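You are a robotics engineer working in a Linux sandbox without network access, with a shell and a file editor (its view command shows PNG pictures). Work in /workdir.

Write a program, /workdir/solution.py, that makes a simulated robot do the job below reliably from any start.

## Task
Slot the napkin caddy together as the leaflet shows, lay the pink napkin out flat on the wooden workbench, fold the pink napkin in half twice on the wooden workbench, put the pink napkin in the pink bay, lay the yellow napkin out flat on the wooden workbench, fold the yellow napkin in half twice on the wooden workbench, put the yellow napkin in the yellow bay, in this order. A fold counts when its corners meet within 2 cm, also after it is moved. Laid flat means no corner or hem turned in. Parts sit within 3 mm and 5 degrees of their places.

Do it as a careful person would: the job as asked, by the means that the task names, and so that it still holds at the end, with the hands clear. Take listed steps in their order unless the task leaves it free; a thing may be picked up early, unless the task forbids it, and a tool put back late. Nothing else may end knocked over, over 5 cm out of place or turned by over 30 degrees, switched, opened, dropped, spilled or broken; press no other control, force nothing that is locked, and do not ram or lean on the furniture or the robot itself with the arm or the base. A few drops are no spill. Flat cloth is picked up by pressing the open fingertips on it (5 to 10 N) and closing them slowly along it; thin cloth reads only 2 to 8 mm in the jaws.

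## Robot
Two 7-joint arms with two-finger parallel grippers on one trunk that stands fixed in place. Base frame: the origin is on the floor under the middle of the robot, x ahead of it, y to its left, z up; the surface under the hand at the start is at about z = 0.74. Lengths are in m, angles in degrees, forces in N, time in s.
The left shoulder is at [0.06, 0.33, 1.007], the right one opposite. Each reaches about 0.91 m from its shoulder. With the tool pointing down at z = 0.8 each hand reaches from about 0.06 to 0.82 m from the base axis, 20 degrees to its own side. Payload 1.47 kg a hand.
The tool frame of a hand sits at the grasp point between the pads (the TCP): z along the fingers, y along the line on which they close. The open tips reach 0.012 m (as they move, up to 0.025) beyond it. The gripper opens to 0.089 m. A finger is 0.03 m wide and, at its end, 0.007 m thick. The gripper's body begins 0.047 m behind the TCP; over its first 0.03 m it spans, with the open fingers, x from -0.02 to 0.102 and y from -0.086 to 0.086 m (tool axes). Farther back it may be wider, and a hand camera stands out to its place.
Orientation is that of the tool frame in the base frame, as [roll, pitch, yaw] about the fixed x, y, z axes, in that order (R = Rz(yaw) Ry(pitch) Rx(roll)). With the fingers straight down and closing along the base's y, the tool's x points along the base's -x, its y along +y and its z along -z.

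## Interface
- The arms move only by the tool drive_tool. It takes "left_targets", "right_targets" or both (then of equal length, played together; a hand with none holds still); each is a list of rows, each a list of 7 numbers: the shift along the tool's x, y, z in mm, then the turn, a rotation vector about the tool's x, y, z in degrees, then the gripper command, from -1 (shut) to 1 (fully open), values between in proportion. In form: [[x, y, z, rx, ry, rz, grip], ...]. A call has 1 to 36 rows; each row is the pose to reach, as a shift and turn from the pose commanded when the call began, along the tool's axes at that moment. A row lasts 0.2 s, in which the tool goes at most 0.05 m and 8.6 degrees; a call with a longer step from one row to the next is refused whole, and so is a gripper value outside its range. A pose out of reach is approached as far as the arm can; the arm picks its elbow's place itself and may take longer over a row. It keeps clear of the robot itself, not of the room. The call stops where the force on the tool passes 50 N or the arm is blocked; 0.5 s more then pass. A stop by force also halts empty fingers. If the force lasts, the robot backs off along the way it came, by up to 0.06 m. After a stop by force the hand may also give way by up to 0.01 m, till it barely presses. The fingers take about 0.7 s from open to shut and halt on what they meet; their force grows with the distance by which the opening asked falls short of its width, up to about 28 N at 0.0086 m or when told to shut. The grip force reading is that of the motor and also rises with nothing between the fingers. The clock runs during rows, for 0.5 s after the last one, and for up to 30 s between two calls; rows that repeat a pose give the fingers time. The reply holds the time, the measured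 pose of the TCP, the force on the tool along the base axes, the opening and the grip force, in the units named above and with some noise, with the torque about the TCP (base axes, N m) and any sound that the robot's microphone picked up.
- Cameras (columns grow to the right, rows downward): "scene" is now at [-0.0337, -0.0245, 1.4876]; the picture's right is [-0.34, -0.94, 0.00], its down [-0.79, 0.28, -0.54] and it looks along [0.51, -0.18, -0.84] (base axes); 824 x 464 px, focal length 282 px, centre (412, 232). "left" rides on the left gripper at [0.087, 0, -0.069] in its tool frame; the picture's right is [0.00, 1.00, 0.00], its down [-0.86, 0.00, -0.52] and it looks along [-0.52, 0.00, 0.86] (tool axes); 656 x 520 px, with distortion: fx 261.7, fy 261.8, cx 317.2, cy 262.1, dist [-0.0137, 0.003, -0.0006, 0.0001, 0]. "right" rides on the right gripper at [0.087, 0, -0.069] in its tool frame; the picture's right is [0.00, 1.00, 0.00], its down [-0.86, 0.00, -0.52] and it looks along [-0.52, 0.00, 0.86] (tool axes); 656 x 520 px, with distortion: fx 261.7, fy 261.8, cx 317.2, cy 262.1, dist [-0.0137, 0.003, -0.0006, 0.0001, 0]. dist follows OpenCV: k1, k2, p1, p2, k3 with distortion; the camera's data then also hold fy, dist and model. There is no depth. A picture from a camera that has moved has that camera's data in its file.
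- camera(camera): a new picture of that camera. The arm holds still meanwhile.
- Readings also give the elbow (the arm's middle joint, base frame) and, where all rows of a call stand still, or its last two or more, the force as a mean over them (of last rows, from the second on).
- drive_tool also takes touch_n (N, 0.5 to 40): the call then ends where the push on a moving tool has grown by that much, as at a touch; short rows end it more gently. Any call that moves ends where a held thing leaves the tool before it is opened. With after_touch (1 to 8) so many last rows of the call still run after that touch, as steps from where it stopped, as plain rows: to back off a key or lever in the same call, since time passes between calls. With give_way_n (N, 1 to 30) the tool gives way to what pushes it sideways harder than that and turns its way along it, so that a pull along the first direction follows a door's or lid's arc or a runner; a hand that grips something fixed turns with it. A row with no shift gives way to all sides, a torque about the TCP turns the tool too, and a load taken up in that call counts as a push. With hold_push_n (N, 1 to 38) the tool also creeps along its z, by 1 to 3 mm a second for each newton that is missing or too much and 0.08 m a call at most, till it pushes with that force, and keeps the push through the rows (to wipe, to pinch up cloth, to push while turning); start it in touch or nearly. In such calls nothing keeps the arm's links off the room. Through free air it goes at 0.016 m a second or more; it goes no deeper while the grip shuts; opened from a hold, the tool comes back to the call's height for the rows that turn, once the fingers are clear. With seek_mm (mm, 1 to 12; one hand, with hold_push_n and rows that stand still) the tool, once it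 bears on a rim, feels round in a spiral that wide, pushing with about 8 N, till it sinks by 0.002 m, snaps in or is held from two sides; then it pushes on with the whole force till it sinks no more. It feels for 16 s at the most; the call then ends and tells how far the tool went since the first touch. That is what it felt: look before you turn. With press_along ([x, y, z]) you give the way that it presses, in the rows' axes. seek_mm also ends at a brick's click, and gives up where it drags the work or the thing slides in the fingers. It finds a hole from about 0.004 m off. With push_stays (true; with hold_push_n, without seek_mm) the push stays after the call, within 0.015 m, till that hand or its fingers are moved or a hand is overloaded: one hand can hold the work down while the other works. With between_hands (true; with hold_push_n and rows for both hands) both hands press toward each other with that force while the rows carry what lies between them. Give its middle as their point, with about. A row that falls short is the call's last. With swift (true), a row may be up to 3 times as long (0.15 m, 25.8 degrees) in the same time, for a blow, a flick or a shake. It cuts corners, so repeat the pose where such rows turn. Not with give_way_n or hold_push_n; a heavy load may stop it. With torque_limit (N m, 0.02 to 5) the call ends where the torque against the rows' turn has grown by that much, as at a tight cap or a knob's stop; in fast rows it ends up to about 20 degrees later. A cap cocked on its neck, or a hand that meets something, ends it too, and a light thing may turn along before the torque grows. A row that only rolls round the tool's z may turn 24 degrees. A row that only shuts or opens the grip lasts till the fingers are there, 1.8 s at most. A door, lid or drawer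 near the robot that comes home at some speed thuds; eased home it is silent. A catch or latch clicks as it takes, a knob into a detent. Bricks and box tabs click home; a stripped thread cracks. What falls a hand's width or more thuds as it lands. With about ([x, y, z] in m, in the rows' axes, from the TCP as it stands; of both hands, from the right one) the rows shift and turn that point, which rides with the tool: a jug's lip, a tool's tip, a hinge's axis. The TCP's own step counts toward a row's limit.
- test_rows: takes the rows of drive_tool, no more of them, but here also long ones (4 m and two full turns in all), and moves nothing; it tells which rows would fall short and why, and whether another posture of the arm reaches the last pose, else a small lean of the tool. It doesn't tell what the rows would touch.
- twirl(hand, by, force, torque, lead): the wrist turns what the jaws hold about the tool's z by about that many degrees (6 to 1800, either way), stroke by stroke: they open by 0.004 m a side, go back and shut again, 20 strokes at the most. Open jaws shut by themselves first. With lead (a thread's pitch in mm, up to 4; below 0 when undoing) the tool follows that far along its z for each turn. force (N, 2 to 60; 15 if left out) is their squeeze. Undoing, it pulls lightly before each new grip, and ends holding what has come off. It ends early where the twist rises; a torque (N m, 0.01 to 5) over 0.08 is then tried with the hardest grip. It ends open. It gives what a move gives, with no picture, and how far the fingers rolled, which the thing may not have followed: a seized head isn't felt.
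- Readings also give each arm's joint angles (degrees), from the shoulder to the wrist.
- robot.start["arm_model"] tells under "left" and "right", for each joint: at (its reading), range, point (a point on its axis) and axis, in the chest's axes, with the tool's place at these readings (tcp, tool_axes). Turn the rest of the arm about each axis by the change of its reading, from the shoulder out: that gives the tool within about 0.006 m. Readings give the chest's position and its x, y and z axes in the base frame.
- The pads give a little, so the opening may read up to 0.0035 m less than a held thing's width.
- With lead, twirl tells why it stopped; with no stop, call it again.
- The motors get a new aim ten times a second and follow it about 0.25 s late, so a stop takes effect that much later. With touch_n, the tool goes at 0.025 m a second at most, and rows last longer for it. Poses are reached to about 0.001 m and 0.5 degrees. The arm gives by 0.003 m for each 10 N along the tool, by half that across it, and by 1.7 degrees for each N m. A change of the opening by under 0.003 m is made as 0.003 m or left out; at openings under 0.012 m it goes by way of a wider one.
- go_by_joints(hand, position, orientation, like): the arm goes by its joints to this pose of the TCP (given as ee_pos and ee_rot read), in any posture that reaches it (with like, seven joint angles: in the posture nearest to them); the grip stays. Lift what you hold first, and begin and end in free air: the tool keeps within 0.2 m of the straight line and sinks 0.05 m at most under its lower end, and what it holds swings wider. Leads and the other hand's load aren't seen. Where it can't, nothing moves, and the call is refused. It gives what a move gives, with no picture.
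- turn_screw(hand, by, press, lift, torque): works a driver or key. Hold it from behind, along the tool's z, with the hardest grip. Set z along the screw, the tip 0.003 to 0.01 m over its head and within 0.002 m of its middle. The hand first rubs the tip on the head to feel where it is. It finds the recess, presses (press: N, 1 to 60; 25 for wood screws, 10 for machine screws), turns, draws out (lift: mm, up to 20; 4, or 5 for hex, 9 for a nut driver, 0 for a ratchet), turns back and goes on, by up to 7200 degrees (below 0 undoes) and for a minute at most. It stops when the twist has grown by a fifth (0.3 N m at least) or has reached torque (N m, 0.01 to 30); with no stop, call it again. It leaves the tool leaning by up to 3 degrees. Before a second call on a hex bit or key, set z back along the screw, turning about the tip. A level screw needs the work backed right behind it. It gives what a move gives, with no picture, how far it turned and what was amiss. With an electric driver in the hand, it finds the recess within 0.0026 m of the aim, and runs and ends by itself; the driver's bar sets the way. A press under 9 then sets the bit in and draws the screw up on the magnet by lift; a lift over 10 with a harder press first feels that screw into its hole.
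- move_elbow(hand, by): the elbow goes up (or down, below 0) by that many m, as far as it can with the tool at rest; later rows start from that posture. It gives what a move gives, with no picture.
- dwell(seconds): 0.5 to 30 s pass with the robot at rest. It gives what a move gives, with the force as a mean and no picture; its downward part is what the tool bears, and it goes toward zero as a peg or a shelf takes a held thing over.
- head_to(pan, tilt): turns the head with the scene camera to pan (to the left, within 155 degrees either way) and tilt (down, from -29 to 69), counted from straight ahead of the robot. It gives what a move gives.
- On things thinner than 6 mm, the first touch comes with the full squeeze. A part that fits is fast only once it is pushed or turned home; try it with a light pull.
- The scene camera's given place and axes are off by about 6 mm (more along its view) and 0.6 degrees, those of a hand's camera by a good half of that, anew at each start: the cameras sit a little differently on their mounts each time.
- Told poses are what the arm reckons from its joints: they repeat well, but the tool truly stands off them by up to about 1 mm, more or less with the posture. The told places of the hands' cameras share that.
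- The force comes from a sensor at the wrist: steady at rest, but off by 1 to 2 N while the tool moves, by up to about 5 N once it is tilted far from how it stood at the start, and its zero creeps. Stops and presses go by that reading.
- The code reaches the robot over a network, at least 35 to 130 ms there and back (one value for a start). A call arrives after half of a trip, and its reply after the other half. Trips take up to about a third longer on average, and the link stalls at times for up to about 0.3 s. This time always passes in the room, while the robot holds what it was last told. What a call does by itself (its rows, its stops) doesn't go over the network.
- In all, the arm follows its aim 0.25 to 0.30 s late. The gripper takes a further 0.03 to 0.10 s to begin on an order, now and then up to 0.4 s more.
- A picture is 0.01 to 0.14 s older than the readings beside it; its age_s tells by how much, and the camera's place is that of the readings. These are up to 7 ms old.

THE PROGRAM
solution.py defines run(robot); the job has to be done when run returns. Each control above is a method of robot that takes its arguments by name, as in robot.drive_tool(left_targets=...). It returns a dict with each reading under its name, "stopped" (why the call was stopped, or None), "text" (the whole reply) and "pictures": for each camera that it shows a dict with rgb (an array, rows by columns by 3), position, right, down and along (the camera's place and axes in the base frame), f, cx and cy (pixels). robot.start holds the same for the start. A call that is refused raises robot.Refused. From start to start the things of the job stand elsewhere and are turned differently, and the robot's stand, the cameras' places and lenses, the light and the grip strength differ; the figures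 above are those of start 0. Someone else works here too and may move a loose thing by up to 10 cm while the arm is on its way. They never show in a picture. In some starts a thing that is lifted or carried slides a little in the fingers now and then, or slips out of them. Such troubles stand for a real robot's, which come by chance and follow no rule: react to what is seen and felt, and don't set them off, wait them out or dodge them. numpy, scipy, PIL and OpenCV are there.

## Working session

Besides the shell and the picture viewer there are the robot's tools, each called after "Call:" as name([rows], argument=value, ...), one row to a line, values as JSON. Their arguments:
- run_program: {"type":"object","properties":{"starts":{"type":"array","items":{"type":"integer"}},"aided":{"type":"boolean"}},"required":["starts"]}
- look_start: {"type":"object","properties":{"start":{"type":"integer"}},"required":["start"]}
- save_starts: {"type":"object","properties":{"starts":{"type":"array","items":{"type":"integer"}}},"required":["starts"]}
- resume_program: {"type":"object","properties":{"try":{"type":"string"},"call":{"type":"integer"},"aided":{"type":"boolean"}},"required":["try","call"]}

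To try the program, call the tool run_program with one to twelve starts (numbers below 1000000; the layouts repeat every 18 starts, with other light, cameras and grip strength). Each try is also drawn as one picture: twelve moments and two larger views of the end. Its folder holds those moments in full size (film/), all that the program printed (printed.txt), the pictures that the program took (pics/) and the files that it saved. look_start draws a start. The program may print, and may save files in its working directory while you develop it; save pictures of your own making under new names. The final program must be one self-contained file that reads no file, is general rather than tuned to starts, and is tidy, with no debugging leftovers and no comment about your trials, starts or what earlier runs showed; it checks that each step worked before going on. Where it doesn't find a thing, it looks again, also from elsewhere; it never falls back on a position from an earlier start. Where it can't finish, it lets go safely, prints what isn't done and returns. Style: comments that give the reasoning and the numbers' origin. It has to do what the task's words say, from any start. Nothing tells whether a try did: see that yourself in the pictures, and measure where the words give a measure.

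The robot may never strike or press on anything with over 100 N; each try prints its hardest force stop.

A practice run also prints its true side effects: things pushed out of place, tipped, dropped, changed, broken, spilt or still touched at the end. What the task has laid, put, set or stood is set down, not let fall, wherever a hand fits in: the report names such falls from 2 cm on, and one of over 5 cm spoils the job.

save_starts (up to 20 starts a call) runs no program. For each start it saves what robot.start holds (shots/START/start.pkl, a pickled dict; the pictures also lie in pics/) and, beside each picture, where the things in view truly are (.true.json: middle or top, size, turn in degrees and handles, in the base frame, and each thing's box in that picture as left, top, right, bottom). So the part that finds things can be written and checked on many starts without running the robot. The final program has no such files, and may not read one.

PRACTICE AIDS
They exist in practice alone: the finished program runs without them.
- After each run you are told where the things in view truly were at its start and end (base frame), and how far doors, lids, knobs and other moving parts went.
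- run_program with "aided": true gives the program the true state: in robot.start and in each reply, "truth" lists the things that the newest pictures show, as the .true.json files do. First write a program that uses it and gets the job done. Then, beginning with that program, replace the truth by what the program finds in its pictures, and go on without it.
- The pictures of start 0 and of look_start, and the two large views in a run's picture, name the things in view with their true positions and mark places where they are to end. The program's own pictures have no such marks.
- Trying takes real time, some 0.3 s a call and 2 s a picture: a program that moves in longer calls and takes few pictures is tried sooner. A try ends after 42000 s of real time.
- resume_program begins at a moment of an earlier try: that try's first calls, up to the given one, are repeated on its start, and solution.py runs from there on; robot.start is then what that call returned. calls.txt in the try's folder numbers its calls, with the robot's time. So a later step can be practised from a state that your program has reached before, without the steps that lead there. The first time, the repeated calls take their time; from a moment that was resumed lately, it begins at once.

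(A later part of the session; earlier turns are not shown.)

```bash
cd /workdir; ls; ls dev | head -100; wc -l dev/p*.py; ls runs | tail -15
```

```text
dev
dev_backup_050
dev_backup_051
dev_backup_052
dev_backup_054
dev_backup_056
dev_backup_057
pics
runs
shots
solution.py
start0
all0.png
all1.png
b1.py
b2.py
b9.sh
base0.py
bf.sh
build.sh
c1.py
c2.py
corners.py
ctrace.py
dbg.py
ed.py
evalc.py
exp1.py
exp10.py
exp11.py
exp12.py
exp13.py
exp2.py
exp3.py
exp4.py
exp45.py
exp5.py
exp55.py
exp57.py
exp58.py
exp6.py
exp7.py
exp8.py
exp9.py
f1.pkl
f1.py
f2.pkl
f2.py
f3.py
f4.py
f5.py
f6.py
f7.py
f8.py
f9.py
g1.py
g2.py
g3.py
g4.py
g5.py
g6.py
h1.py
h10.py
h11.py
h12.py
h13.py
h2.py
h3.py
h4.py
h5.py
h6.py
h7.py
h8.py
h9.py
lg.sh
lib.py
m1.py
m2.py
m3.py
m4.py
mock.py
mont.py
moved.py
multi.sh
old_p7.py
p1_core.py
p2_camera.py
p3_hands.py
p4_shapes.py
p5_assembly.py
p6_outline.py
p7_cloth.py
p7_flatten.py
p8_fold.py
p9_run.py
s052.txt
sh2.py
sheet.py
show.py
sum.py
t1.py
t2.py
t20.py
t3.py
t4.py
t5.py
t57.py
t58.py
tools.py
uvw.py
v.png
v1.png
   175 dev/p1_core.py
   128 dev/p2_camera.py
    86 dev/p3_hands.py
   174 dev/p4_shapes.py
   360 dev/p5_assembly.py
   188 dev/p6_outline.py
   286 dev/p7_cloth.py
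   495 dev/p7_flatten.py
   270 dev/p8_fold.py
    38 dev/p9_run.py
  2200 total
057_start153
057_start154
057_start155
058_start156
058_start157
058_start158
058_start159
058_start160
058_start161
058_start162
058_start163
058_start164
058_start165
058_start166
058_start167
```

```bash
cd /workdir; cat dev/p1_core.py dev/p2_camera.py
```

```text
import itertools

import cv2
import numpy as np
from scipy import ndimage
from scipy.optimize import least_squares
from scipy.spatial import cKDTree
from scipy.spatial.transform import Rotation

HANDS = ("left", "right")
SHOULDER = {"left": np.array([0.06, 0.33]), "right": np.array([0.06, -0.33])}
FULL_GAP = 0.089                            # the gripper's widest opening
TIP_REACH = 0.025                           # beyond the TCP, at all openings up to 0.04
CAMERA_IN_TOOL = np.array([0.087, 0.0, -0.069])
FINGERS_DOWN = np.diag([-1.0, 1.0, -1.0])   # tool axes at yaw 0: the camera is on the robot's side
KEEP = np.nan                               # in a pose: leave this number as it is


class Failed(Exception):
    """A step that could not be done; the message says which."""


def unit(v):
    return np.asarray(v, float) / max(np.linalg.norm(v), 1e-12)


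def heading(v):
    return np.degrees(np.arctan2(v[1], v[0]))


def direction(degrees):
    return np.array([np.cos(np.radians(degrees)), np.sin(np.radians(degrees))])


def wrap(degrees, period=360.0):
    return (degrees + period / 2) % period - period / 2


def turn_z(degrees):
    return Rotation.from_euler("z", degrees, degrees=True).as_matrix()


def pose(xy=(KEEP, KEEP), z=KEEP, yaw=KEEP, pitch=KEEP, roll=KEEP, gap=KEEP):
    """A hand's pose as 7 numbers. Yaw is not wrapped, so that it also tells the wrist's winding;
    pitch leans the fingers to the camera's side, roll along the closing line; gap 0 is shut."""
    return np.array([xy[0], xy[1], z, yaw, pitch, roll, gap], float)


def tool_axes(q):
    return Rotation.from_euler("ZYX", [q[3], q[4], -q[5]], degrees=True).as_matrix() @ FINGERS_DOWN


def wrist_middle(hand, xy):
    """The yaw at which the last joint is in the middle of its range: camera away from the shoulder."""
    return heading(np.asarray(xy[:2]) - SHOULDER[hand]) + (180.0 if hand == "left" else -180.0)


class Arms:
    """Moves the hands through poses in the base frame and keeps the newest readings."""

    def __init__(self, robot):
        self.robot = robot
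        self.reading = robot.start if "left_ee_pos" in robot.start else robot.dwell(seconds=0.5)
        self.gap = {h: self.opening(h) * (self.opening(h) > 0.012) for h in HANDS}
        self.aim = {h: self.at(h) for h in HANDS}

    def opening(self, hand):
        return self.reading[hand + "_opening"]

    def force(self, hand):
        return np.array(self.reading.get(hand + "_mean force", self.reading[hand + "_contact_force"]))

    def push(self, hands, newtons):
        """What hands that are in free air now will read when they press down so hard: the zero creeps by up to 3 N."""
        return newtons + float(np.clip(np.mean([self.force(h)[2] for h in hands]), 1 - newtons, 4))

    def torque(self, hand):
        return np.array(self.reading[hand + "_ft_torque"])

    def axes(self, hand):
        return Rotation.from_euler("xyz", self.reading[hand + "_ee_rot"], degrees=True).as_matrix()

    def at(self, hand):
        """The measured pose, with the yaw unwrapped by the last joint's angle."""
        place = np.array(self.reading[hand + "_ee_pos"])
        yaw, pitch, roll = Rotation.from_matrix(self.axes(hand) @ FINGERS_DOWN).as_euler("ZYX", degrees=True)
        wrist = self.reading[hand + "_joint angles"][6]
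        near = wrist_middle(hand, place) + (wrist if hand == "left" else -wrist)
        return pose(place, place[2], near + wrap(yaw - near), pitch, -roll, self.gap[hand])

    def arrived(self, hand, planned=None):
        """Keeps track of the commanded pose, from which rows count. The tool lands up to 0.5 mm and
        0.25 degrees beside it, anew each time, so the readings only correct it by a third."""
        self.aim[hand] = self.at(hand)
        if planned is not None:
            off = self.aim[hand] - planned
            if np.abs(off[:3]).max() < 0.0015 and np.abs(off[3:6]).max() < 0.7:
                self.aim[hand] = planned + off / 3

    def rows(self, hand, poses):
        origin, axes = self.aim[hand][:3], tool_axes(self.aim[hand])
        return [[*(axes.T @ (q[:3] - origin) * 1000),
                 *Rotation.from_matrix(axes.T @ tool_axes(q)).as_rotvec(degrees=True),
                 float(np.clip(2 * q[6] / FULL_GAP - 1, -1, 1))] for q in poses]

    def sample(self, paths, step, turn):
        """Cuts the hands' paths into rows that are played together. The gap changes at the
        start of a leg, since in-between openings under 12 mm make the fingers open again."""
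        last = {h: self.aim[h] for h in paths}
        samples = {h: [] for h in paths}
        for leg in zip(*paths.values()):
            goal = {h: np.where(np.isnan(q), last[h], q) for h, q in zip(paths, leg)}
            change = [goal[h] - last[h] for h in paths]
            count = max(max(np.linalg.norm(d[:3]) / step, np.linalg.norm(d[3:6]) / turn) for d in change)
            count = max(1, int(np.ceil(count - 1e-6)))
            for h in paths:
                part = np.linspace(last[h], goal[h], count + 1)[1:]
                part[:, 6] = goal[h][6]
                samples[h].extend(part)
            last = goal
        return samples

    def move(self, paths, step=0.04, turn=7.0, again=True, **options):
        """Plays {hand: [poses]}; step and turn are per row of 0.2 s. Returns why it stopped, or None."""
        rest = paths
        while all(rest.values()):
            # A call has 36 rows. The rest is cut anew, since a hand may have fallen short.
            samples = self.sample(rest, step, turn)
            part, rest = {h: samples[h][:36] for h in paths}, {h: samples[h][36:] for h in paths}
            self.reading = self.robot.drive_tool(**{h + "_targets": self.rows(h, part[h]) for h in paths}, **options)
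            for h in paths:
                self.gap[h] = part[h][-1][6]
                self.arrived(h, None if self.reading["stopped"] else part[h][-1])
            if self.reading["stopped"]:
                return self.reading["stopped"]
        # After a press the commanded pose lies some mm inside the work, so the next move falls short once.
        ends = {h: [samples[h][-1]] for h in paths}
        if again and not options and any(np.linalg.norm(self.aim[h][:3] - ends[h][0][:3]) > 0.003 for h in paths):
            return self.move(ends, again=False)
        return None

    def go(self, hand, *poses, **options):
        return self.move({hand: poses}, **options)

    def shift(self, hand, by, **options):
        goal = self.aim[hand].copy()
        goal[:3] += by
        return self.go(hand, goal, **options)

    def still(self, gaps, **options):
        """Rows that stand still and only set the gaps: {hand: [gap, ...]}."""
        rows = {h + "_targets": [[0] * 6 + [float(np.clip(2 * g / FULL_GAP - 1, -1, 1))] for g in gaps[h]] for h in gaps}
        self.reading = self.robot.drive_tool(**rows, **options)
        for h in gaps:
            self.gap[h] = self.aim[h][6] = gaps[h][-1]
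            self.arrived(h, None if options else self.aim[h])
        return self.reading["stopped"]

    def swing(self, hand, goal):
        """To a pose by the joints, elbow straight up. Rows alone let the elbow wander, and near the
        shoulder that can leave the first joint at its end."""
        mirror = 1 if hand == "right" else -1
        like = [mirror * heading(goal[:2] - SHOULDER[hand]), 20, 0, 100, 0, 70, mirror * (wrist_middle(hand, goal) - goal[3])]
        turn = Rotation.from_matrix(tool_axes(goal)).as_euler("xyz", degrees=True)
        try:
            self.reading = self.robot.go_by_joints(hand=hand, position=goal[:3].tolist(), orientation=turn.tolist(), like=like)
            self.arrived(hand, np.append(goal[:6], self.gap[hand]))
        except self.robot.Refused:
            self.go(hand, goal)

    def rest(self, seconds=0.5):
        self.reading = self.robot.dwell(seconds=seconds)

    def picture(self, camera):
        return self.robot.camera(camera=camera)["pictures"][camera]


class Frame:
    """A rigid placement: an origin and three axes (columns) in the base frame."""

    def __init__(self, origin, axes):
        self.origin, self.axes = np.array(origin, float), axes

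    @classmethod
    def level(cls, xy, z, yaw):
        return cls([xy[0], xy[1], z], turn_z(yaw))

    @property
    def xy(self):
        return self.origin[:2]

    @property
    def yaw(self):
        return heading(self.axes[:, 0])

    def out(self, local):
        return self.origin + np.asarray(local, float) @ self.axes.T

    def into(self, points):
        return (np.asarray(points, float) - self.origin) @ self.axes

    def nudged(self, six):
        """Shifted (mm) and turned (degrees) along and about its own axes."""
        return Frame(self.out(np.asarray(six[:3]) / 1000), self.axes @ Rotation.from_rotvec(six[3:], degrees=True).as_matrix())

    def carried(self, before, after):
        """Where this frame gets to if it rides on something that goes from before to after."""
        return Frame(after.out(before.into(self.origin)), after.axes @ before.axes.T @ self.axes)


class View:
    """One picture with its camera: maps between base-frame points and pixels."""

    def __init__(self, picture, camera="scene", mount=np.zeros(6)):
        self.rgb, self.camera = picture["rgb"], camera
        axes = np.column_stack([picture["right"], picture["down"], picture["along"]])
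        self.told = Frame(picture["position"], Rotation.from_matrix(axes).as_matrix())
        self.frame = self.told.nudged(mount)
        self.lens = np.array([[picture["f"], 0, picture["cx"]], [0, picture.get("fy", picture["f"]), picture["cy"]], [0, 0, 1]])
        self.dist = np.array(picture.get("dist", np.zeros(5)), float)
        self.smooth = cv2.GaussianBlur(self.rgb.astype(np.float32), (0, 0), 0.7)
        self.wood = wood_hue(self.rgb)

    def project(self, points):
        local = self.frame.into(points)
        depth = np.maximum(local[..., 2], 1e-4)
        x, y = np.clip(local[..., 0] / depth, -2, 2), np.clip(local[..., 1] / depth, -2, 2)
        k1, k2, p1, p2, k3 = self.dist
        r2 = x * x + y * y
        radial = 1 + r2 * (k1 + r2 * (k2 + r2 * k3))
        u = x * radial + 2 * p1 * x * y + p2 * (r2 + 2 * x * x)
        v = y * radial + p1 * (r2 + 2 * y * y) + 2 * p2 * x * y
        return np.stack([u * self.lens[0, 0] + self.lens[0, 2], v * self.lens[1, 1] + self.lens[1, 2]], -1)

    def sees(self, pixels):
        """True where a pixel is in the picture and clear of the hand's own wide-open fingers."""
        u, v = pixels[..., 0], pixels[..., 1]
        inside = (u > 1) & (v > 1) & (u < self.rgb.shape[1] - 2) & (v < self.rgb.shape[0] - 2)
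        if self.camera == "scene":
            return inside
        # The open fingers rise from row 440 to row 295, 85 to 190 px either side of the middle.
        side = np.abs(u - self.lens[0, 2])
        return inside & (v < 440) & ((v < 290) | (side < 75) | (side > 150 + 1.1 * (v - 290)))

    def rays(self, pixels):
        flat = cv2.undistortPoints(np.asarray(pixels, float).reshape(-1, 1, 2), self.lens, self.dist).reshape(-1, 2)
        return np.column_stack([flat, np.ones(len(flat))]) @ self.frame.axes.T

    def on_plane(self, pixels, z):
        rays = self.rays(pixels)
        return self.frame.origin + rays * ((z - self.frame.origin[2]) / rays[:, 2])[:, None]


class TopView:
    """A picture redrawn as a map of a level plane: rows run along x, columns along y."""

    def __init__(self, view, centre, half, z, cell=0.001):
        self.view, self.cell, self.z = view, cell, z
        self.corner = np.asarray(centre[:2]) - half
        count = (2 * np.broadcast_to(half, 2) / cell).astype(int)
        grid = self.place(np.moveaxis(np.indices(count), 0, -1))
        pixels = view.project(np.dstack([grid, np.full(count, z)])).astype(np.float32)
        self.rgb = cv2.remap(view.rgb, pixels[..., 0], pixels[..., 1], cv2.INTER_CUBIC)
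        self.seen = view.sees(pixels)
        self.wood = view.wood
        self.grid = grid

    def place(self, cells):
        return self.corner + np.asarray(cells) * self.cell

    def sample(self, image, places):
        cells = (np.asarray(places) - self.corner) / self.cell
        return ndimage.map_coordinates(image.astype(np.float32), np.moveaxis(cells, -1, 0), order=1)


def hues(rgb, blur=0.8):
    """Log ratios red/green and green/blue: shade leaves them alone, a colour cast only shifts them."""
    logs = np.log(cv2.GaussianBlur(rgb.astype(np.float32), (0, 0), blur) + 4.0)
    return logs[..., 0] - logs[..., 1], logs[..., 1] - logs[..., 2]


def wood_hue(rgb):
    """The bench's two ratios and its brightness in this picture; it is the commonest tan thing in view."""
    red, green = hues(rgb)
    tan = (red > 0.05) & (red < 0.4) & (green > 0.18) & (green < 0.58) & (rgb.max(2) > 60)
    if tan.sum() < 500:
        return 0.2, 0.37, 130.0
    return np.median(red[tan]), np.median(green[tan]), np.median(rgb[..., 1][tan])


def colour_masks(rgb, wood):
    """Sorts pixels by their ratios, counted from the bench's: pink is at (+0.4, -0.55), yellow at
    (0, +0.5), teal at (-1, -0.3), white and grey at (-0.18, -0.31). The cuts lie half way."""
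    red, green = hues(rgb)
    red, green, light = red - wood[0], green - wood[1], rgb[..., 1] / wood[2]
    lit = rgb.max(2) > 30
    plain = lit & (np.abs(red + 0.18) < 0.13) & (np.abs(green + 0.33) < 0.17)
    return {"pink": lit & (red - green > 0.45) & (red > 0.08),
            "yellow": lit & (red - green < -0.25) & (red > -0.2) & (green > 0.22),
            "teal": lit & (red < -0.55) & (green < 0),
            "wood": lit & (np.abs(red) < 0.13) & (np.abs(green) < 0.17),
            "white": plain & (light > 0.95),
            "grey": plain & (light <= 0.95)}
```

```bash
cd /workdir; cat dev/p3_hands.py
```

```text
BENCH = 0.74
TRAVEL_Z = 0.93             # a board in the hand then clears the divider's top (0.848) by 15 mm
PARKING = {"left": pose((0.27, 0.47), 1.0, 110.0, 0, 0), "right": pose((0.27, -0.55), 1.0, -110.0, 0, 0)}


def other(hand):
    return HANDS[hand == "left"]


def reach_left(hand, q):
    """Metres of reach to spare. From the arm model: the wrist's centre is 0.247 behind the TCP and
    0.076 beside the tool's axis, and upper arm and forearm span 0.645."""
    along = tool_axes(q)[:, 2]
    wrist = q[:3] - 0.247 * along - [*SHOULDER[hand], 1.007]
    return 0.645 - np.hypot(np.linalg.norm(wrist - (wrist @ along) * along) - 0.076, wrist @ along)


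def room_left(hand, q):
    """Metres to spare toward the shoulder: the elbow folds no further than to 0.18 from it at the
    bench's level, and to 0.12 at 0.3 above."""
    wrist = q[:2] - 0.247 * tool_axes(q)[:2, 2]
    return np.linalg.norm(wrist - SHOULDER[hand]) - np.interp(q[2], (0.766, 1.05), (0.18, 0.12))


def reachable(hand, q, room=0.005):
    return reach_left(hand, q) > 0.008 and room_left(hand, q) > room and abs(q[3] - wrist_middle(hand, q)) < 168


def wound(hand, xy, yaw, period=360.0):
    """Of the yaws that differ by whole periods, the one that leaves the wrist most room."""
    middle = wrist_middle(hand, xy)
    return middle + wrap(yaw - middle, period)


def look_pose(hand, xy, height, yaw, pitch=13.0):
    """The camera above a place, or as near to that as the arm gets. Leaning by 13 degrees puts
    the place in the middle of that part of the picture which the fingers leave free."""
    q = pose(xy, BENCH + height, yaw, pitch, 0, FULL_GAP)
    q[:3] -= tool_axes(q) @ CAMERA_IN_TOOL
    while reach_left(hand, q) < 0.015:
        q[:2] += 0.01 * unit(SHOULDER[hand] - q[:2])
    while room_left(hand, q) < 0.01:
        q[0] += 0.01
    return q


class Worker(Arms):
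    """The arms with their cameras, and what has been learnt about the bench so far."""

    def __init__(self, robot):
        super().__init__(robot)
        self.mounts = {camera: np.zeros(6) for camera in (*HANDS, "scene")}
        self.parked = set()
        self.caddy = None
        self.last_seen = {}

    def tool(self, hand):
        return Frame(self.at(hand)[:3], self.axes(hand))

    def view(self, camera):
        return View(self.picture(camera), camera, self.mounts[camera])

    def travel(self, goals, height=TRAVEL_Z):
        """Empty hands go up, across and down to {hand: pose}."""
        self.parked -= set(goals)
        far = [h for h, q in goals.items() if np.linalg.norm(q[:2] - self.aim[h][:2]) > 0.1 or abs(q[3] - self.aim[h][3]) > 40]
        low = [h for h in goals if self.aim[h][2] < (height if h in far else min(height, goals[h][2])) - 0.01]
        if low:
            self.move({h: [pose(z=height)] for h in low})
        for h in far:
            self.swing(h, np.where(np.arange(7) == 2, max(height, goals[h][2]), goals[h]))
        return self.move({h: [pose(q, max(q[2], self.aim[h][2]), *q[3:]), q, q] for h, q in goals.items()})

    def park(self, *hands):
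        goals = {h: PARKING[h] for h in hands if h not in self.parked}
        if goals:
            self.travel(goals)
            self.parked |= set(goals)

    def look(self, hand, xy, height, yaw, pitch=13.0):
        """A picture from above a place, with the other hand out of the way."""
        self.park(other(hand))
        self.travel({hand: look_pose(hand, xy, height, yaw, pitch)})
        return self.view(hand)
```

```bash
cd /workdir; cat dev/p4_shapes.py
```

```text
# Sizes of the caddy's parts and trays, measured on close pictures. Each thing's frame lies in the
# middle of its underside, with x along its length; the base's x points from the pink bay to the yellow.
BASE_Z = BENCH + 0.008      # top of the base, on which the parts end up
TRAY_Z = BENCH + 0.006      # floors of the trays
BAY_X = 0.0835              # bay middles, dowels and holes lie this far from the middle
SIDE_Y = 0.087              # a side's middle plane, from the base's axis
DOWEL_HEIGHT = 0.022        # where a dowel's tip has its full width
END_X = 0.167               # the end grooves
BOARD_PITCH = 0.06          # spacing of the boards in their tray

# Weights of red, green and blue that make a thing brighter than what lies round it.
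CONTRAST = {"pink": (1, -1, 0), "yellow": (0.5, 0.5, -1), "white": (0, 0.5, 0.5), "grey": (-1, 0, 1),
            "teal": (-1, 1, 0), "wood on grey": (1, 0, -1), "wood on pink": (-1, 2, -1)}


def box(x, y, half_x, half_y):
    return np.array([x, y]) + np.array([[-1, -1], [1, -1], [1, 1], [-1, 1]]) * [half_x, half_y]


def edge(corners, height, contrast, spacing=0.004, closed=True):
    """Rows of (point, tangent, contrast weights) along a line that has the thing on its left."""
    ends = np.roll(corners, -1, 0) if closed else corners[1:]
    rows = []
    for a, b in zip(corners, ends):
        count = max(1, int(np.linalg.norm(b - a) / spacing))
        for t in (np.arange(count) + 1) / (count + 1):
            x, y = a + t * (b - a)
            rows.append([x, y, height(x) if callable(height) else height, *unit(b - a), 0, *CONTRAST[contrast]])
    return np.array(rows)


class Shape:
    """How a thing looks from above: coloured patches to search for, and edges to measure by."""

    def __init__(self, name, z, edges, patches=(), top=0.0, height=0.0, thickness=0.0):
        self.name, self.z, self.edges = name, z, np.vstack(edges)
        self.patches, self.top = patches, top
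        self.height, self.thickness = height, thickness


def side_shape():
    """A side with its grooves toward +y: 362 x 12 x 32 mm, grooves 9 x 7 mm, holes of 6.8 mm."""
    inner = [[x + dx, y] for x in (END_X, 0, -END_X) for dx, y in ((0.0045, 0.006), (0.0045, -0.001), (-0.0045, -0.001), (-0.0045, 0.006))]
    outline = np.array([[-0.181, -0.006], [0.181, -0.006], [0.181, 0.006], *inner, [-0.181, 0.006]])
    holes = [[x, 0] + 0.00345 * direction(np.arange(360, 0, -22.5)).T for x in (-BAY_X, BAY_X)]
    grooves = [edge(np.array(inner[k:k + 4]), 0.032, "white", 0.0015, closed=False) for k in (0, 4, 8)]
    patches = [(("white",), box(0, 0, 0.18, 0.005), 1.0), (("white",), box(0, 0.022, 0.17, 0.005), -0.3),
               (("white",), box(0, -0.022, 0.17, 0.005), -0.3),
               (("white",), box(0.195, 0, 0.01, 0.005), -0.2), (("white",), box(-0.195, 0, 0.01, 0.005), -0.2),
               (("pink", "yellow"), box(0, 0, 0.17, 0.02), -2.0)]
    return Shape("side", TRAY_Z, [edge(outline, 0.032, "white"), *grooves, *(edge(h, 0.032, "white") for h in holes)],
                 patches, top=0.032, height=0.032, thickness=0.012)


def board_shape(name, height, contrast, in_tray=False):
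    """A board of 175 x 8 mm whose top is an elliptic arch that drops by 24 mm to the ends.
    In the tray its ends are lost against the rim, so the floor's edges stand in for them."""
    def arch(x):
        return height - 0.024 * (1 - np.sqrt(max(1 - (x / 0.0875) ** 2, 0)))

    def both(start, stop, *style):
        return [edge(np.array([start, stop]) * s, *style, closed=False) for s in (1, -1)]
    faces = both([-0.082, -0.004], [0.082, -0.004], arch, contrast, 0.003)
    if in_tray:
        ends = both([0.094, -0.022], [0.094, 0.022], 0, "grey", 0.003)
    else:
        ends = both([0.0875, -0.003], [0.0875, 0.003], height - 0.024, contrast, 0.0006)
    patches = [(("teal",), box(0, 0, 0.08, 0.02), 1.0)]         # only the divider is ever searched for by itself
    return Shape(name, TRAY_Z, faces + ends, patches, 0.05, height, 0.008)


BASE = Shape("caddy", BASE_Z,
             [edge(box(-BAY_X, 0, 0.078, 0.081), 0, "pink"), edge(box(BAY_X, 0, 0.078, 0.081), 0, "yellow")],
             [(("pink",), box(-BAY_X, 0, 0.076, 0.079), 0.5), (("yellow",), box(BAY_X, 0, 0.076, 0.079), 0.5),
              (("pink", "yellow"), box(0, 0.095, 0.17, 0.01), -0.2), (("pink", "yellow"), box(0, -0.095, 0.17, 0.01), -0.2)])
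SIDE = side_shape()
DIVIDER = board_shape("divider", 0.1, "teal", in_tray=True)
END_BOARD = board_shape("end board", 0.06, "wood on grey", in_tray=True)
# The tray's x runs from the first end board to the divider; the boards stand across it.
BOARD_TRAY = Shape("board tray", TRAY_Z,
                   [edge(box(0, 0, 0.084, 0.094), 0, "grey")],
                   [(("grey", "teal"), box(0, 0, 0.082, 0.094), 0.8), (("teal",), box(0.072, 0, 0.012, 0.085), 0.4),
                    (("grey",), box(-0.095, 0, 0.01, 0.1), -0.3), (("grey", "teal"), box(-0.02, 0.107, 0.07, 0.01), -0.3),
                    (("grey", "teal"), box(-0.02, -0.107, 0.07, 0.01), -0.3)])


def search(view, shape, centre, half, cell=0.004):
    """Slides and turns a shape's patches over a top view. Returns the best level frame and its score."""
    top = TopView(view, centre, half, shape.z + shape.top, cell)
    masks = colour_masks(top.rgb, top.wood)
    layers = [(np.any([masks[c] for c in colours], 0) & top.seen).astype(np.float32) for colours, _, _ in shape.patches]
    size = int(0.22 / cell)

    def best_at(yaw):
        score = 0
        for layer, (_, corners, weight) in zip(layers, shape.patches):
            kernel = np.zeros((2 * size + 1, 2 * size + 1), np.uint8)
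            cells = corners @ turn_z(yaw)[:2, :2].T / cell + size
            cv2.fillPoly(kernel, [np.round(cells[:, ::-1] * 16).astype(np.int32)], 1, shift=4)
            score = score + weight * cv2.filter2D(layer, -1, kernel.astype(np.float32) / kernel.sum(), borderType=cv2.BORDER_CONSTANT)
        where = np.unravel_index(score.argmax(), score.shape)
        return score[where], yaw, top.place(where)

    rough = max(map(best_at, np.arange(-180, 180, 6.0)), key=lambda found: found[0])
    score, yaw, xy = max(map(best_at, rough[1] + np.arange(-4, 4.5, 1.0)), key=lambda found: found[0])
    return Frame.level(xy, shape.z, yaw), score


def edge_hits(view, shape, frame, reach):
    """Looks across each of a shape's edge points, within reach (m), for the sharpest fall in contrast.
    Returns the points that have one, the pixels where it is, and the edge's normals there."""
    points = frame.out(shape.edges[:, :3])
    pixels = view.project(points)
    along = view.project(points + 0.001 * shape.edges[:, 3:6] @ frame.axes.T) - pixels
    normals = along[:, ::-1] * [-1, 1] / (np.linalg.norm(along, axis=1, keepdims=True) + 1e-9)
    span = np.clip(reach * view.lens[0, 0] / np.linalg.norm(points - view.frame.origin, axis=1), 1.5, 29)
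    steps = np.arange(-30, 30.1, 0.2)
    probe = (pixels[:, None] + steps[:, None] * normals[:, None]).astype(np.float32)
    profile = np.einsum("nsc,nc->ns", cv2.remap(view.smooth, probe[..., 0], probe[..., 1], cv2.INTER_CUBIC), shape.edges[:, 6:])
    steps, fall = steps[5:-5], profile[:, :-10] - profile[:, 10:]
    fall[np.abs(steps) > span[:, None]] = 0
    offset = steps[fall.argmax(1)]
    inside = (pixels > 3).all(1) & (pixels < [view.rgb.shape[1] - 4, min(view.rgb.shape[0] - 4, 460)]).all(1)
    good = inside & (fall.max(1) > 7) & (np.abs(offset) < span - 0.3)     # 7 grey levels: well above the grain
    return shape.edges[good, :3], (pixels + offset[:, None] * normals)[good], normals[good]


def misses(view, frame, hits):
    points, pixels, normals = hits
    return ((view.project(frame.out(points)) - pixels) * normals).sum(1)


def fit(view, shape, frame, doubt=(20, 20, 0, 0, 0, 10), reaches=(0.008, 0.003, 0.0012)):
    """Settles a shape on its edges. doubt tells how far (mm, degrees) each of the frame's six freedoms
    may be off. Returns the frame and the edge points that lie within 0.8 px of the picture's."""
    doubt, change = np.array(doubt, float), np.zeros(6)
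    for reach in reaches:
        hits = edge_hits(view, shape, frame.nudged(change * doubt), reach)

        def residual(change):
            return np.concatenate([misses(view, frame.nudged(change * doubt), hits), 0.5 * change])
        change = least_squares(residual, change, loss="cauchy", f_scale=max(0.4, 250 * reach), max_nfev=40).x
    frame = frame.nudged(change * doubt)
    return frame, hits[0][np.abs(misses(view, frame, hits)) < 0.8]


def calibrate(pictures, base):
    """Finds how each hand's camera really sits on its mount, from several pictures of the base.
    The mounts are off by about 4 mm and 0.4 degrees, each told pose by 0.4 mm and 0.05 degrees.
    Returns the base, the mounts, and the most that any picture had to be shifted (mm)."""
    views, hits = [], []
    for view in pictures:
        own, _ = fit(view, BASE, base, (20, 20, 5, 1, 1, 10), (0.02, 0.008, 0.003))
        found = edge_hits(view, BASE, own, 0.0015)
        good = np.abs(misses(view, own, found)) < 0.8
        if good.sum() > 100:            # a third of the base's edge points
            views.append(view)
            hits.append([part[good] for part in found])
    if min(sum(view.camera == h for view in views) for h in HANDS) < 4:
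        return base, None, np.inf
    doubt = np.array([20, 20, 0.3, 0.03, 0.03, 10] + [4, 4, 5, 0.4, 0.4, 0.4] * 2 + [0.4, 0.4, 0.4, 0.05, 0.05, 0.05] * len(views))

    def residual(change):
        values = (change * doubt).reshape(-1, 6)
        frame = base.nudged(values[0])
        for view, own in zip(views, values[3:]):
            view.frame = view.told.nudged(values[1 + HANDS.index(view.camera)]).nudged(own)
        # Edges are found to 0.2 px, but neighbouring points err alike: each counts as 0.5 px.
        return np.concatenate([misses(view, frame, h) / 0.5 for view, h in zip(views, hits)] + [change])

    values = (least_squares(residual, np.zeros(len(doubt)), max_nfev=15).x * doubt).reshape(-1, 6)
    return base.nudged(values[0]), dict(zip(HANDS, values[1:3])), np.abs(values[3:, :3]).max()
```

```bash
cd /workdir; cat dev/p5_assembly.py
```

```text
BENCH_MIDDLE, BENCH_HALF = (0.55, -0.2), np.array([0.4, 0.8])      # all that the arms can work on
LOOKOUTS = [("right", (0.5, -0.3)), ("left", (0.5, 0.1)), ("right", (0.45, -0.65))]
OVER_PARTS = 0.89           # fingertips reach 0.025 lower, and the tallest part stands up to 0.848


def nearer_hand(xy):
    return min(HANDS, key=lambda h: np.linalg.norm(SHOULDER[h] - xy[:2]))


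def places_to_try(worker, shape, last=None):
    """Where a thing may be: where it last was, else as the head sees it, else as the hands see it from high up."""
    if last is not None:
        yield last
    worker.park(*HANDS)
    yield search(worker.view("scene"), shape, BENCH_MIDDLE, BENCH_HALF, 0.005)[0]
    for hand, xy in LOOKOUTS:
        found, score = search(worker.look(hand, xy, 0.42, wound(hand, xy, 180)), shape, xy, np.array([0.35, 0.5]))
        if score > 0.5:
            yield found


def from_above(worker, frame, height, hand=None):
    """A picture of a thing with its length across the picture, where the lens sees farthest."""
    hand = hand or nearer_hand(frame.xy)
    return worker.look(hand, frame.xy, height, wound(hand, frame.xy, frame.yaw + 90, 180))


def base_in(view, guess):
    """The base as this picture shows it, or None. It is searched for anew if it isn't at the guess."""
    for attempt in range(2):
        frame, points = fit(view, BASE, guess)
        # Of 316 edge points, a hand with a part in it still leaves over 120 in view, on both bays.
        # Half are on the cross edges, which alone tell whether the base is shifted along its length.
        x, y = points[:, :2].T
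        if len(points) > 110 and min((x > 0).sum(), (x < 0).sum()) > 25 and (np.abs(y) < 0.0805).sum() > 45:
            return frame
        if attempt == 0:
            guess, _ = search(view, BASE, guess.xy, 0.32)
    return None


def find_caddy(worker, hand=None):
    for guess in places_to_try(worker, BASE, worker.caddy):
        view = from_above(worker, guess, 0.3, hand)
        found = base_in(view, guess)
        if found is not None:
            worker.caddy = found
            return view
    raise Failed("the caddy's base was not found")


def calibrate_cameras(worker):
    """Each hand looks at the base from several sides and heights, also off its middle, or a turn of the
    camera could not be told from a turn of the base. If it is moved meanwhile, the pictures disagree."""
    plan = {"left": ((-0.12, 0.1, 90, 0.32), (0.12, 0.12, 90, 0.32), (0, 0, 90, 0.18), (0, 0.05, 15, 0.3), (0, 0.15, 185, 0.28)),
            "right": ((0.12, 0, -90, 0.3), (-0.12, 0, -90, 0.3), (0, 0, -90, 0.18), (0, -0.12, -180, 0.28), (0, 0, -270, 0.28))}
    for _ in range(3):
        find_caddy(worker)
        views = [worker.look(hand, worker.caddy.xy + [x, y], height, yaw) for hand in HANDS for x, y, yaw, height in plan[hand]]
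        base, mounts, strain = calibrate(views, worker.caddy)
        log('CAL', base.origin, base.yaw, mounts, strain)
        if strain < 1.5:
            worker.mounts.update(mounts)
            worker.caddy = Frame.level(base.xy, BASE_Z, base.yaw)
            return
    raise Failed("the hand cameras could not be calibrated")


def find_side(worker):
    """A side that stands beside the base, with its grooves toward its frame's +y."""
    for guess in places_to_try(worker, SIDE, worker.last_seen.get(SIDE)):
        view = from_above(worker, guess, 0.28)
        guess, _ = search(view, SIDE, guess.xy, 0.3, 0.003)
        frame, points = max((fit(view, SIDE, guess.nudged([0, 0, 0, 0, 0, turn])) for turn in (0, 180)), key=lambda f: len(f[1]))
        log('side', frame.origin, frame.yaw, len(points))
        if len(points) > 0.65 * len(SIDE.edges) and abs(worker.caddy.into(frame.origin)[1]) > SIDE_Y + 0.01:
            worker.last_seen[SIDE] = frame
            return frame
    raise Failed("a side was not found")


def board_in(view, shape, guess, reach):
    """A board that stands in its tray near the guess, or None. Both faces of its top must show
    farther out than the cleats that hold it, which would else pass for a board."""
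    frame, _ = fit(view, shape, guess, reaches=(reach, 0.005, 0.003))
    top = edge_hits(view, shape, frame, 0.003)[0]
    top = top[(top[:, 2] > 0) & (np.abs(top[:, 0]) > 0.04)]
    log(shape.name, frame.origin, frame.yaw, (top[:, 1] > 0).sum(), (top[:, 1] < 0).sum())
    return frame if min((top[:, 1] > 0).sum(), (top[:, 1] < 0).sum()) > 6 else None


def find_board(worker, shape):
    """The divider, or the nearer of the end boards that are left in the tray."""
    for guess in places_to_try(worker, DIVIDER, worker.last_seen.get(DIVIDER)):
        xy = guess.xy - [BOARD_PITCH, 0]
        hand = nearer_hand(xy)
        inward = 90 if hand == "left" else -90          # the camera leads, which saves reach
        view = worker.look(hand, xy, 0.34, inward)
        tray, score = search(view, BOARD_TRAY, xy, 0.25)
        log('tray', tray.origin, tray.yaw, score)
        if score < 0.65:
            continue
        slots = [tray.nudged([1000 * BOARD_PITCH * k, 0, 0, 0, 0, 90]) for k in (-1, 0, 1)]
        worker.last_seen[DIVIDER] = slots[2]
        for slot in slots[2:] if shape is DIVIDER else slots[:2]:
            view = worker.look(hand, slot.xy, 0.27, inward + wrap(slot.yaw - 90, 180))
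            frame = board_in(view, shape, slot, 0.018)
            if frame is not None:
                return frame
    raise Failed("the " + shape.name + " was not found")


def grip_pose(hand, shape, frame, flip, pitch, gap=0.0):
    """Over a part's middle, with the fingertips 20 mm down its faces."""
    return pose(frame.xy, frame.origin[2] + shape.height + 0.005, wound(hand, frame.xy, frame.yaw + flip), pitch, 0, gap)


def sighting_place(caddy, shape, target, camera_side):
    """Where a held part stands out against the base: a side over the bays, a board with the end
    that is under the camera over the pink one. Its underside then clears the sides by 13 mm."""
    if shape is SIDE:
        spot = caddy.out(caddy.into(target.origin) * [1, 0.6, 1])
    else:
        spot = caddy.out([-0.07, 0, 0]) - 0.06 * np.append(unit(camera_side[:2]), 0)
    return Frame(spot + [0, 0, 0.045], target.axes)


def choose_grip(caddy, shape, source, targets):
    """The place, hand, way round and lean with which the arm reaches all it has to, as upright as may be."""
    options = []
    for target, hand, flip, pitch in itertools.product(targets, HANDS, (0, 180), (0, 10, 20, 30, 40, 50)):
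        sighted = sighting_place(caddy, shape, target, -direction(target.yaw + flip))
        poses = [grip_pose(hand, shape, frame, flip, pitch) for frame in (source, sighted, target)]
        if all(reachable(hand, pose(q, z, *q[3:]), 0.04) for q in poses for z in (q[2], TRAVEL_Z)):
            winding = max(abs(q[3] - wrist_middle(hand, q)) for q in poses)
            spare = min(reach_left(hand, q) for q in poses)
            cost = pitch + np.abs(np.diff([q[3] for q in poses])).sum() / 4 + winding / 20 - 200 * min(spare, 0.05)
            options.append((cost, len(options), (target, hand, flip, pitch)))
    if not options:
        raise Failed("no hand reaches both the " + shape.name + " and its place")
    return min(options)[2]


class Carried:
    """A rigid part in a hand."""

    def __init__(self, worker, hand, shape, frame):
        self.worker, self.hand, self.shape = worker, hand, shape
        self.taken_at = worker.aim[hand].copy()
        self.seen_at(frame)

    def seen_at(self, frame):
        self.part, self.tool = frame, self.worker.tool(self.hand)

    def frame(self):
        return self.part.carried(self.tool, self.worker.tool(self.hand))

    def held(self):
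        return abs(self.worker.opening(self.hand) - self.shape.thickness) < 0.003

    def pose_for(self, frame):
        """The hand's pose that brings the part to a frame."""
        tool = self.tool.carried(self.part, frame)
        yaw, pitch, roll = Rotation.from_matrix(tool.axes @ FINGERS_DOWN).as_euler("ZYX", degrees=True)
        return pose(tool.xy, tool.origin[2], wound(self.hand, tool.xy, yaw), pitch, -roll, 0)

    def bring(self, goal, height):
        self.worker.go(self.hand, pose(z=height), pose(goal, height, *goal[3:]), goal, goal, goal, step=0.03)
        return self.held()


def take_part(worker, hand, shape, frame, flip, pitch):
    """Looks once more from just above, then grips and lifts a little. Returns None if that fails."""
    worker.park(other(hand))
    grip = grip_pose(hand, shape, frame, flip, pitch, 0.03)
    worker.travel({hand: pose(grip, OVER_PARTS, *grip[3:])})
    view = worker.view(hand)
    if shape is SIDE:
        frame, points = fit(view, SIDE, frame)
        frame = frame if len(points) > 90 else None
    else:
        frame = board_in(view, shape, frame, 0.008)
    if frame is None:
        return None
    grip = grip_pose(hand, shape, frame, flip, pitch, 0.03)
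    worker.go(hand, pose(grip, OVER_PARTS, *grip[3:]))
    if not worker.go(hand, grip, step=0.01, touch_n=8):
        worker.still({hand: [0, 0]})
        part = Carried(worker, hand, shape, frame)
        if part.held():
            worker.shift(hand, [0, 0, 0.02], step=0.01)
        if part.held():
            return part
    worker.still({hand: [0.03]})
    worker.go(hand, pose(z=OVER_PARTS))
    return None


def sight(part, place):
    """Measures the held part and the base in one picture, so that the camera's own error drops out."""
    worker, hand, shape = part.worker, part.hand, part.shape
    model = SIDE if shape is SIDE else board_shape(shape.name, shape.height, "teal" if shape is DIVIDER else "wood on pink")
    for _ in range(4):
        target = place(worker.caddy)
        camera_side = tool_axes(part.pose_for(target))[:, 0]
        if not part.bring(part.pose_for(sighting_place(worker.caddy, shape, target, camera_side)), TRAVEL_Z):
            return False
        view = worker.view(hand)
        base = base_in(view, worker.caddy)
        if base is None:
            worker.go(hand, pose(z=1.02), pose(), pose())
            worker.caddy = base_in(worker.view(hand), worker.caddy) or worker.caddy
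            continue
        moved = np.linalg.norm(base.xy - worker.caddy.xy)
        log('base', (worker.caddy.into(base.origin) * 1000).round(2), base.yaw - worker.caddy.yaw)
        worker.caddy = base
        if moved < 0.015:
            # The pads fix a part across its thickness; along them it may have slid.
            doubt = (10, 1, 3, 0, 3, 0.5) if shape is SIDE else (10, 1, 0, 0, 0, 0.5)
            found, points = fit(view, model, part.frame(), doubt, (0.012 if shape is SIDE else 0.006, 0.003, 0.0012))
            log('held', (part.frame().into(found.origin) * 1000).round(2), Rotation.from_matrix(part.frame().axes.T @ found.axes).as_rotvec(degrees=True).round(2), len(points), (np.abs(points[:, 0]) > 0.087).sum())
            if len(points) > 30:
                part.seen_at(found)
            return True
    return False


def caught_ends(shape, off):
    """Which ends of a part land on the rim if it is off by (along, across, across at an end through a
    turn). Grooves leave 0.5 mm each way; the dowels' round tips guide a hole in from a little farther."""
    ends = np.array([-1, 1])
    along, across = off[..., :1], np.abs(off[..., 1:2] + ends * off[..., 2:])
    return np.hypot(along, across) > 0.0008 if shape is SIDE else (ends * along > 0.0005) | (across > 0.0005)


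def feel_in(part, seat):
    """Dips the part 2 mm into its joints, no more: on a rim it would tip in the pads. Force and torque tell
    which end is caught, that rules out guesses at the true seat, and the best one left is tried next."""
    worker, hand = part.worker, part.hand
    rim = DOWEL_HEIGHT if part.shape is SIDE else SIDE.height
    along, across, _ = turn_z(seat[3]).T
    to_pose = np.zeros((3, 7))
    to_pose[0, :3], to_pose[1, :3], to_pose[2, 3] = along, across, np.degrees(1 / BAY_X)
    guesses = np.random.default_rng(0).normal(0, [0.0009, 0.0008, 0.0005], (1500, 3))
    odds, aim = np.ones(len(guesses)), np.zeros(3)
    for _ in range(8):
        above = seat + aim @ to_pose + pose((0, 0), rim + 0.011, 0, 0, 0, 0)
        worker.go(hand, pose(z=max(above[2], worker.aim[hand][2])), pose(above, KEEP, *above[3:]), above, above, above, step=0.03)
        force, torque = worker.force(hand), worker.torque(hand)
        for height in (0.008, 0.005, 0.002, 0, -0.0022):      # from high up, since it may have slid down in the pads
            worker.go(hand, pose(z=seat[2] + rim + height), pose(), pose(), pose())
            push = (worker.force(hand) - force)[2]
            if push > 1.3:              # three times the noise of a reading at rest
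                break
        else:
            return True
        lever = -(worker.torque(hand) - torque) @ across / push
        off = worker.at(hand) - seat
        off = np.array([off[:3] @ along, off[:3] @ across, np.radians(off[3]) * BAY_X])
        log('caught', (aim * 1000).round(2), (off * 1000).round(2), height, push, lever)
        odds *= np.where((caught_ends(part.shape, off - guesses) == [lever < 0.035, lever > -0.035]).all(1), 1, 0.05)
        aim = guesses[(~caught_ends(part.shape, guesses[:, None] - guesses).any(2) @ odds).argmax()]
    return False


def press_home(part, seat):
    """Down to the base and a firm push. True if the part got there, give or take a slide in the pads:
    with one end left on a rim, its middle would stop at least 12 mm high."""
    worker, hand = part.worker, part.hand
    worker.go(hand, pose(z=seat[2] - 0.004), step=0.004, touch_n=8)
    log('down', (worker.at(hand) - seat) * [1000, 1000, 1000, 1, 1, 1, 1])
    if worker.at(hand)[2] - seat[2] > 0.0105:
        return False
    worker.still({hand: [0] * 4}, hold_push_n=12, press_along=(tool_axes(seat).T @ [0, 0, -1]).tolist())
    return part.held()


def put_back(part):
    """Stands a part where it came from, which also sets it straight for the next grip. If it
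    stops high, it is on a cleat, and the hand tries a little to either side."""
    worker, hand, goal = part.worker, part.hand, part.taken_at
    for aside in (0, 0.0015, -0.0015, 0.003, -0.003):
        above = pose(goal[:2] + aside * direction(goal[3] + 90), goal[2] + 0.04, *goal[3:])
        if not part.held() or not part.bring(above, above[2] if aside else TRAVEL_Z):
            break
        worker.go(hand, pose(z=goal[2] - 0.012), step=0.004, touch_n=5)
        log('back', (worker.at(hand) - goal)[2] * 1000)
        if worker.at(hand)[2] < goal[2] + 0.012:
            break
    worker.still({hand: [0.03]})
    worker.go(hand, pose(z=TRAVEL_Z))


def check_top(worker, hand, shape, place):
    """Presses on a part's top with the shut fingertips: that seats it and measures its height."""
    touching = BASE_Z + shape.height + TIP_REACH
    worker.go(hand, pose(z=touching + 0.02))
    upright = pose(place.xy, touching + 0.012, worker.aim[hand][3], 0, 0, 0.03)
    if not reachable(hand, upright):
        worker.park(hand)
        hand = other(hand)
        upright[3] = wound(hand, place.xy, place.yaw, 180)
    worker.travel({hand: upright})
    worker.still({hand: [0]})
    for force in (10, 25):
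        worker.go(hand, pose(z=touching - 0.008), step=0.004, touch_n=force)
        proud = worker.at(hand)[2] - touching
        log('top', proud * 1000)
        if proud < 0.002:
            break
    worker.go(hand, pose(z=OVER_PARTS + 0.01))
    if abs(proud) > 0.003:
        raise Failed("the %s stands %.0f mm off its seat" % (shape.name, proud * 1000))


def fit_part(worker, shape, source, places):
    """Takes a part and seats it at one of the places (functions of the base's frame), which it returns."""
    targets = [place(worker.caddy) for place in places]
    target, hand, flip, pitch = choose_grip(worker.caddy, shape, source, targets)
    place = places[targets.index(target)]
    log('GRIP', shape.name, hand, flip, pitch)
    part = take_part(worker, hand, shape, source, flip, pitch)
    if part is None:
        return None
    for _ in range(2):
        if not sight(part, place):
            break
        seat = part.pose_for(place(worker.caddy))
        if feel_in(part, seat) and press_home(part, seat):
            worker.still({hand: [0.03]})
            check_top(worker, hand, shape, place(worker.caddy))
            return place
    put_back(part)
    return None


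def assemble(worker):
    """The leaflet's order: both sides with their grooves inward, both end boards, then the divider."""
    def at(x, y, yaw):
        return lambda base: base.nudged([1000 * x, 1000 * y, 0, 0, 0, yaw])

    calibrate_cameras(worker)
    steps = ((SIDE, [(0, -SIDE_Y, [0]), (0, SIDE_Y, [180])]),
             (END_BOARD, [(END_X, 0, [90, -90]), (-END_X, 0, [90, -90])]),
             (DIVIDER, [(0, 0, [90, -90])]))
    for shape, spots in steps:
        failures = 0
        while spots:
            source = find_side(worker) if shape is SIDE else find_board(worker, shape)
            places = {at(x, y, yaw): (x, y, yaws) for x, y, yaws in spots for yaw in yaws}
            done = fit_part(worker, shape, source, list(places))
            if done:
                spots.remove(places[done])
            else:
                failures += 1
                if failures > 4:
                    raise Failed("the " + shape.name + " could not be fitted")
                find_caddy(worker)
```

```bash
cd /workdir; for s in 161 163 166 164; do echo "=== $s"; cat runs/058_start$s/printed.txt | cut -c1-220 | head -80; done; ls runs/058_start161
```

```text
=== 161
Not done: slot the caddy together; lay out, fold and put away the pink napkin; lay out, fold and put away the yellow napkin (a side was not found).
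=== 163
Not done: slot the caddy together; lay out, fold and put away the pink napkin; lay out, fold and put away the yellow napkin (a side was not found).
=== 166
Not done: slot the caddy together; lay out, fold and put away the pink napkin; lay out, fold and put away the yellow napkin (a side was not found).
=== 164
Not done: slot the caddy together; lay out, fold and put away the pink napkin; lay out, fold and put away the yellow napkin (the end board was not found).
calls.txt
film
film.png
log.txt
pics
printed.txt
solution.py
v001.pkl
v001.png
v002.pkl
v002.png
v003.pkl
v003.png
v004.pkl
v004.png
v005.pkl
v005.png
v006.pkl
v006.png
v007.pkl
v007.png
v008.pkl
v008.png
v009.pkl
v009.png
v010.pkl
v010.png
v011.pkl
v011.png
v012.pkl
v012.png
v013.pkl
v013.png
v014.pkl
v014.png
v015.pkl
v015.png
v016.pkl
v016.png
v017.pkl
v017.png
v018.pkl
v018.png
v019.pkl
v019.png
v020.pkl
v020.png
v021.pkl
v021.png
v022.pkl
v022.png
v023.pkl
v023.png
v024.pkl
v024.png
v025.pkl
v025.png
v026.pkl
v026.png
v027.pkl
v027.png
```

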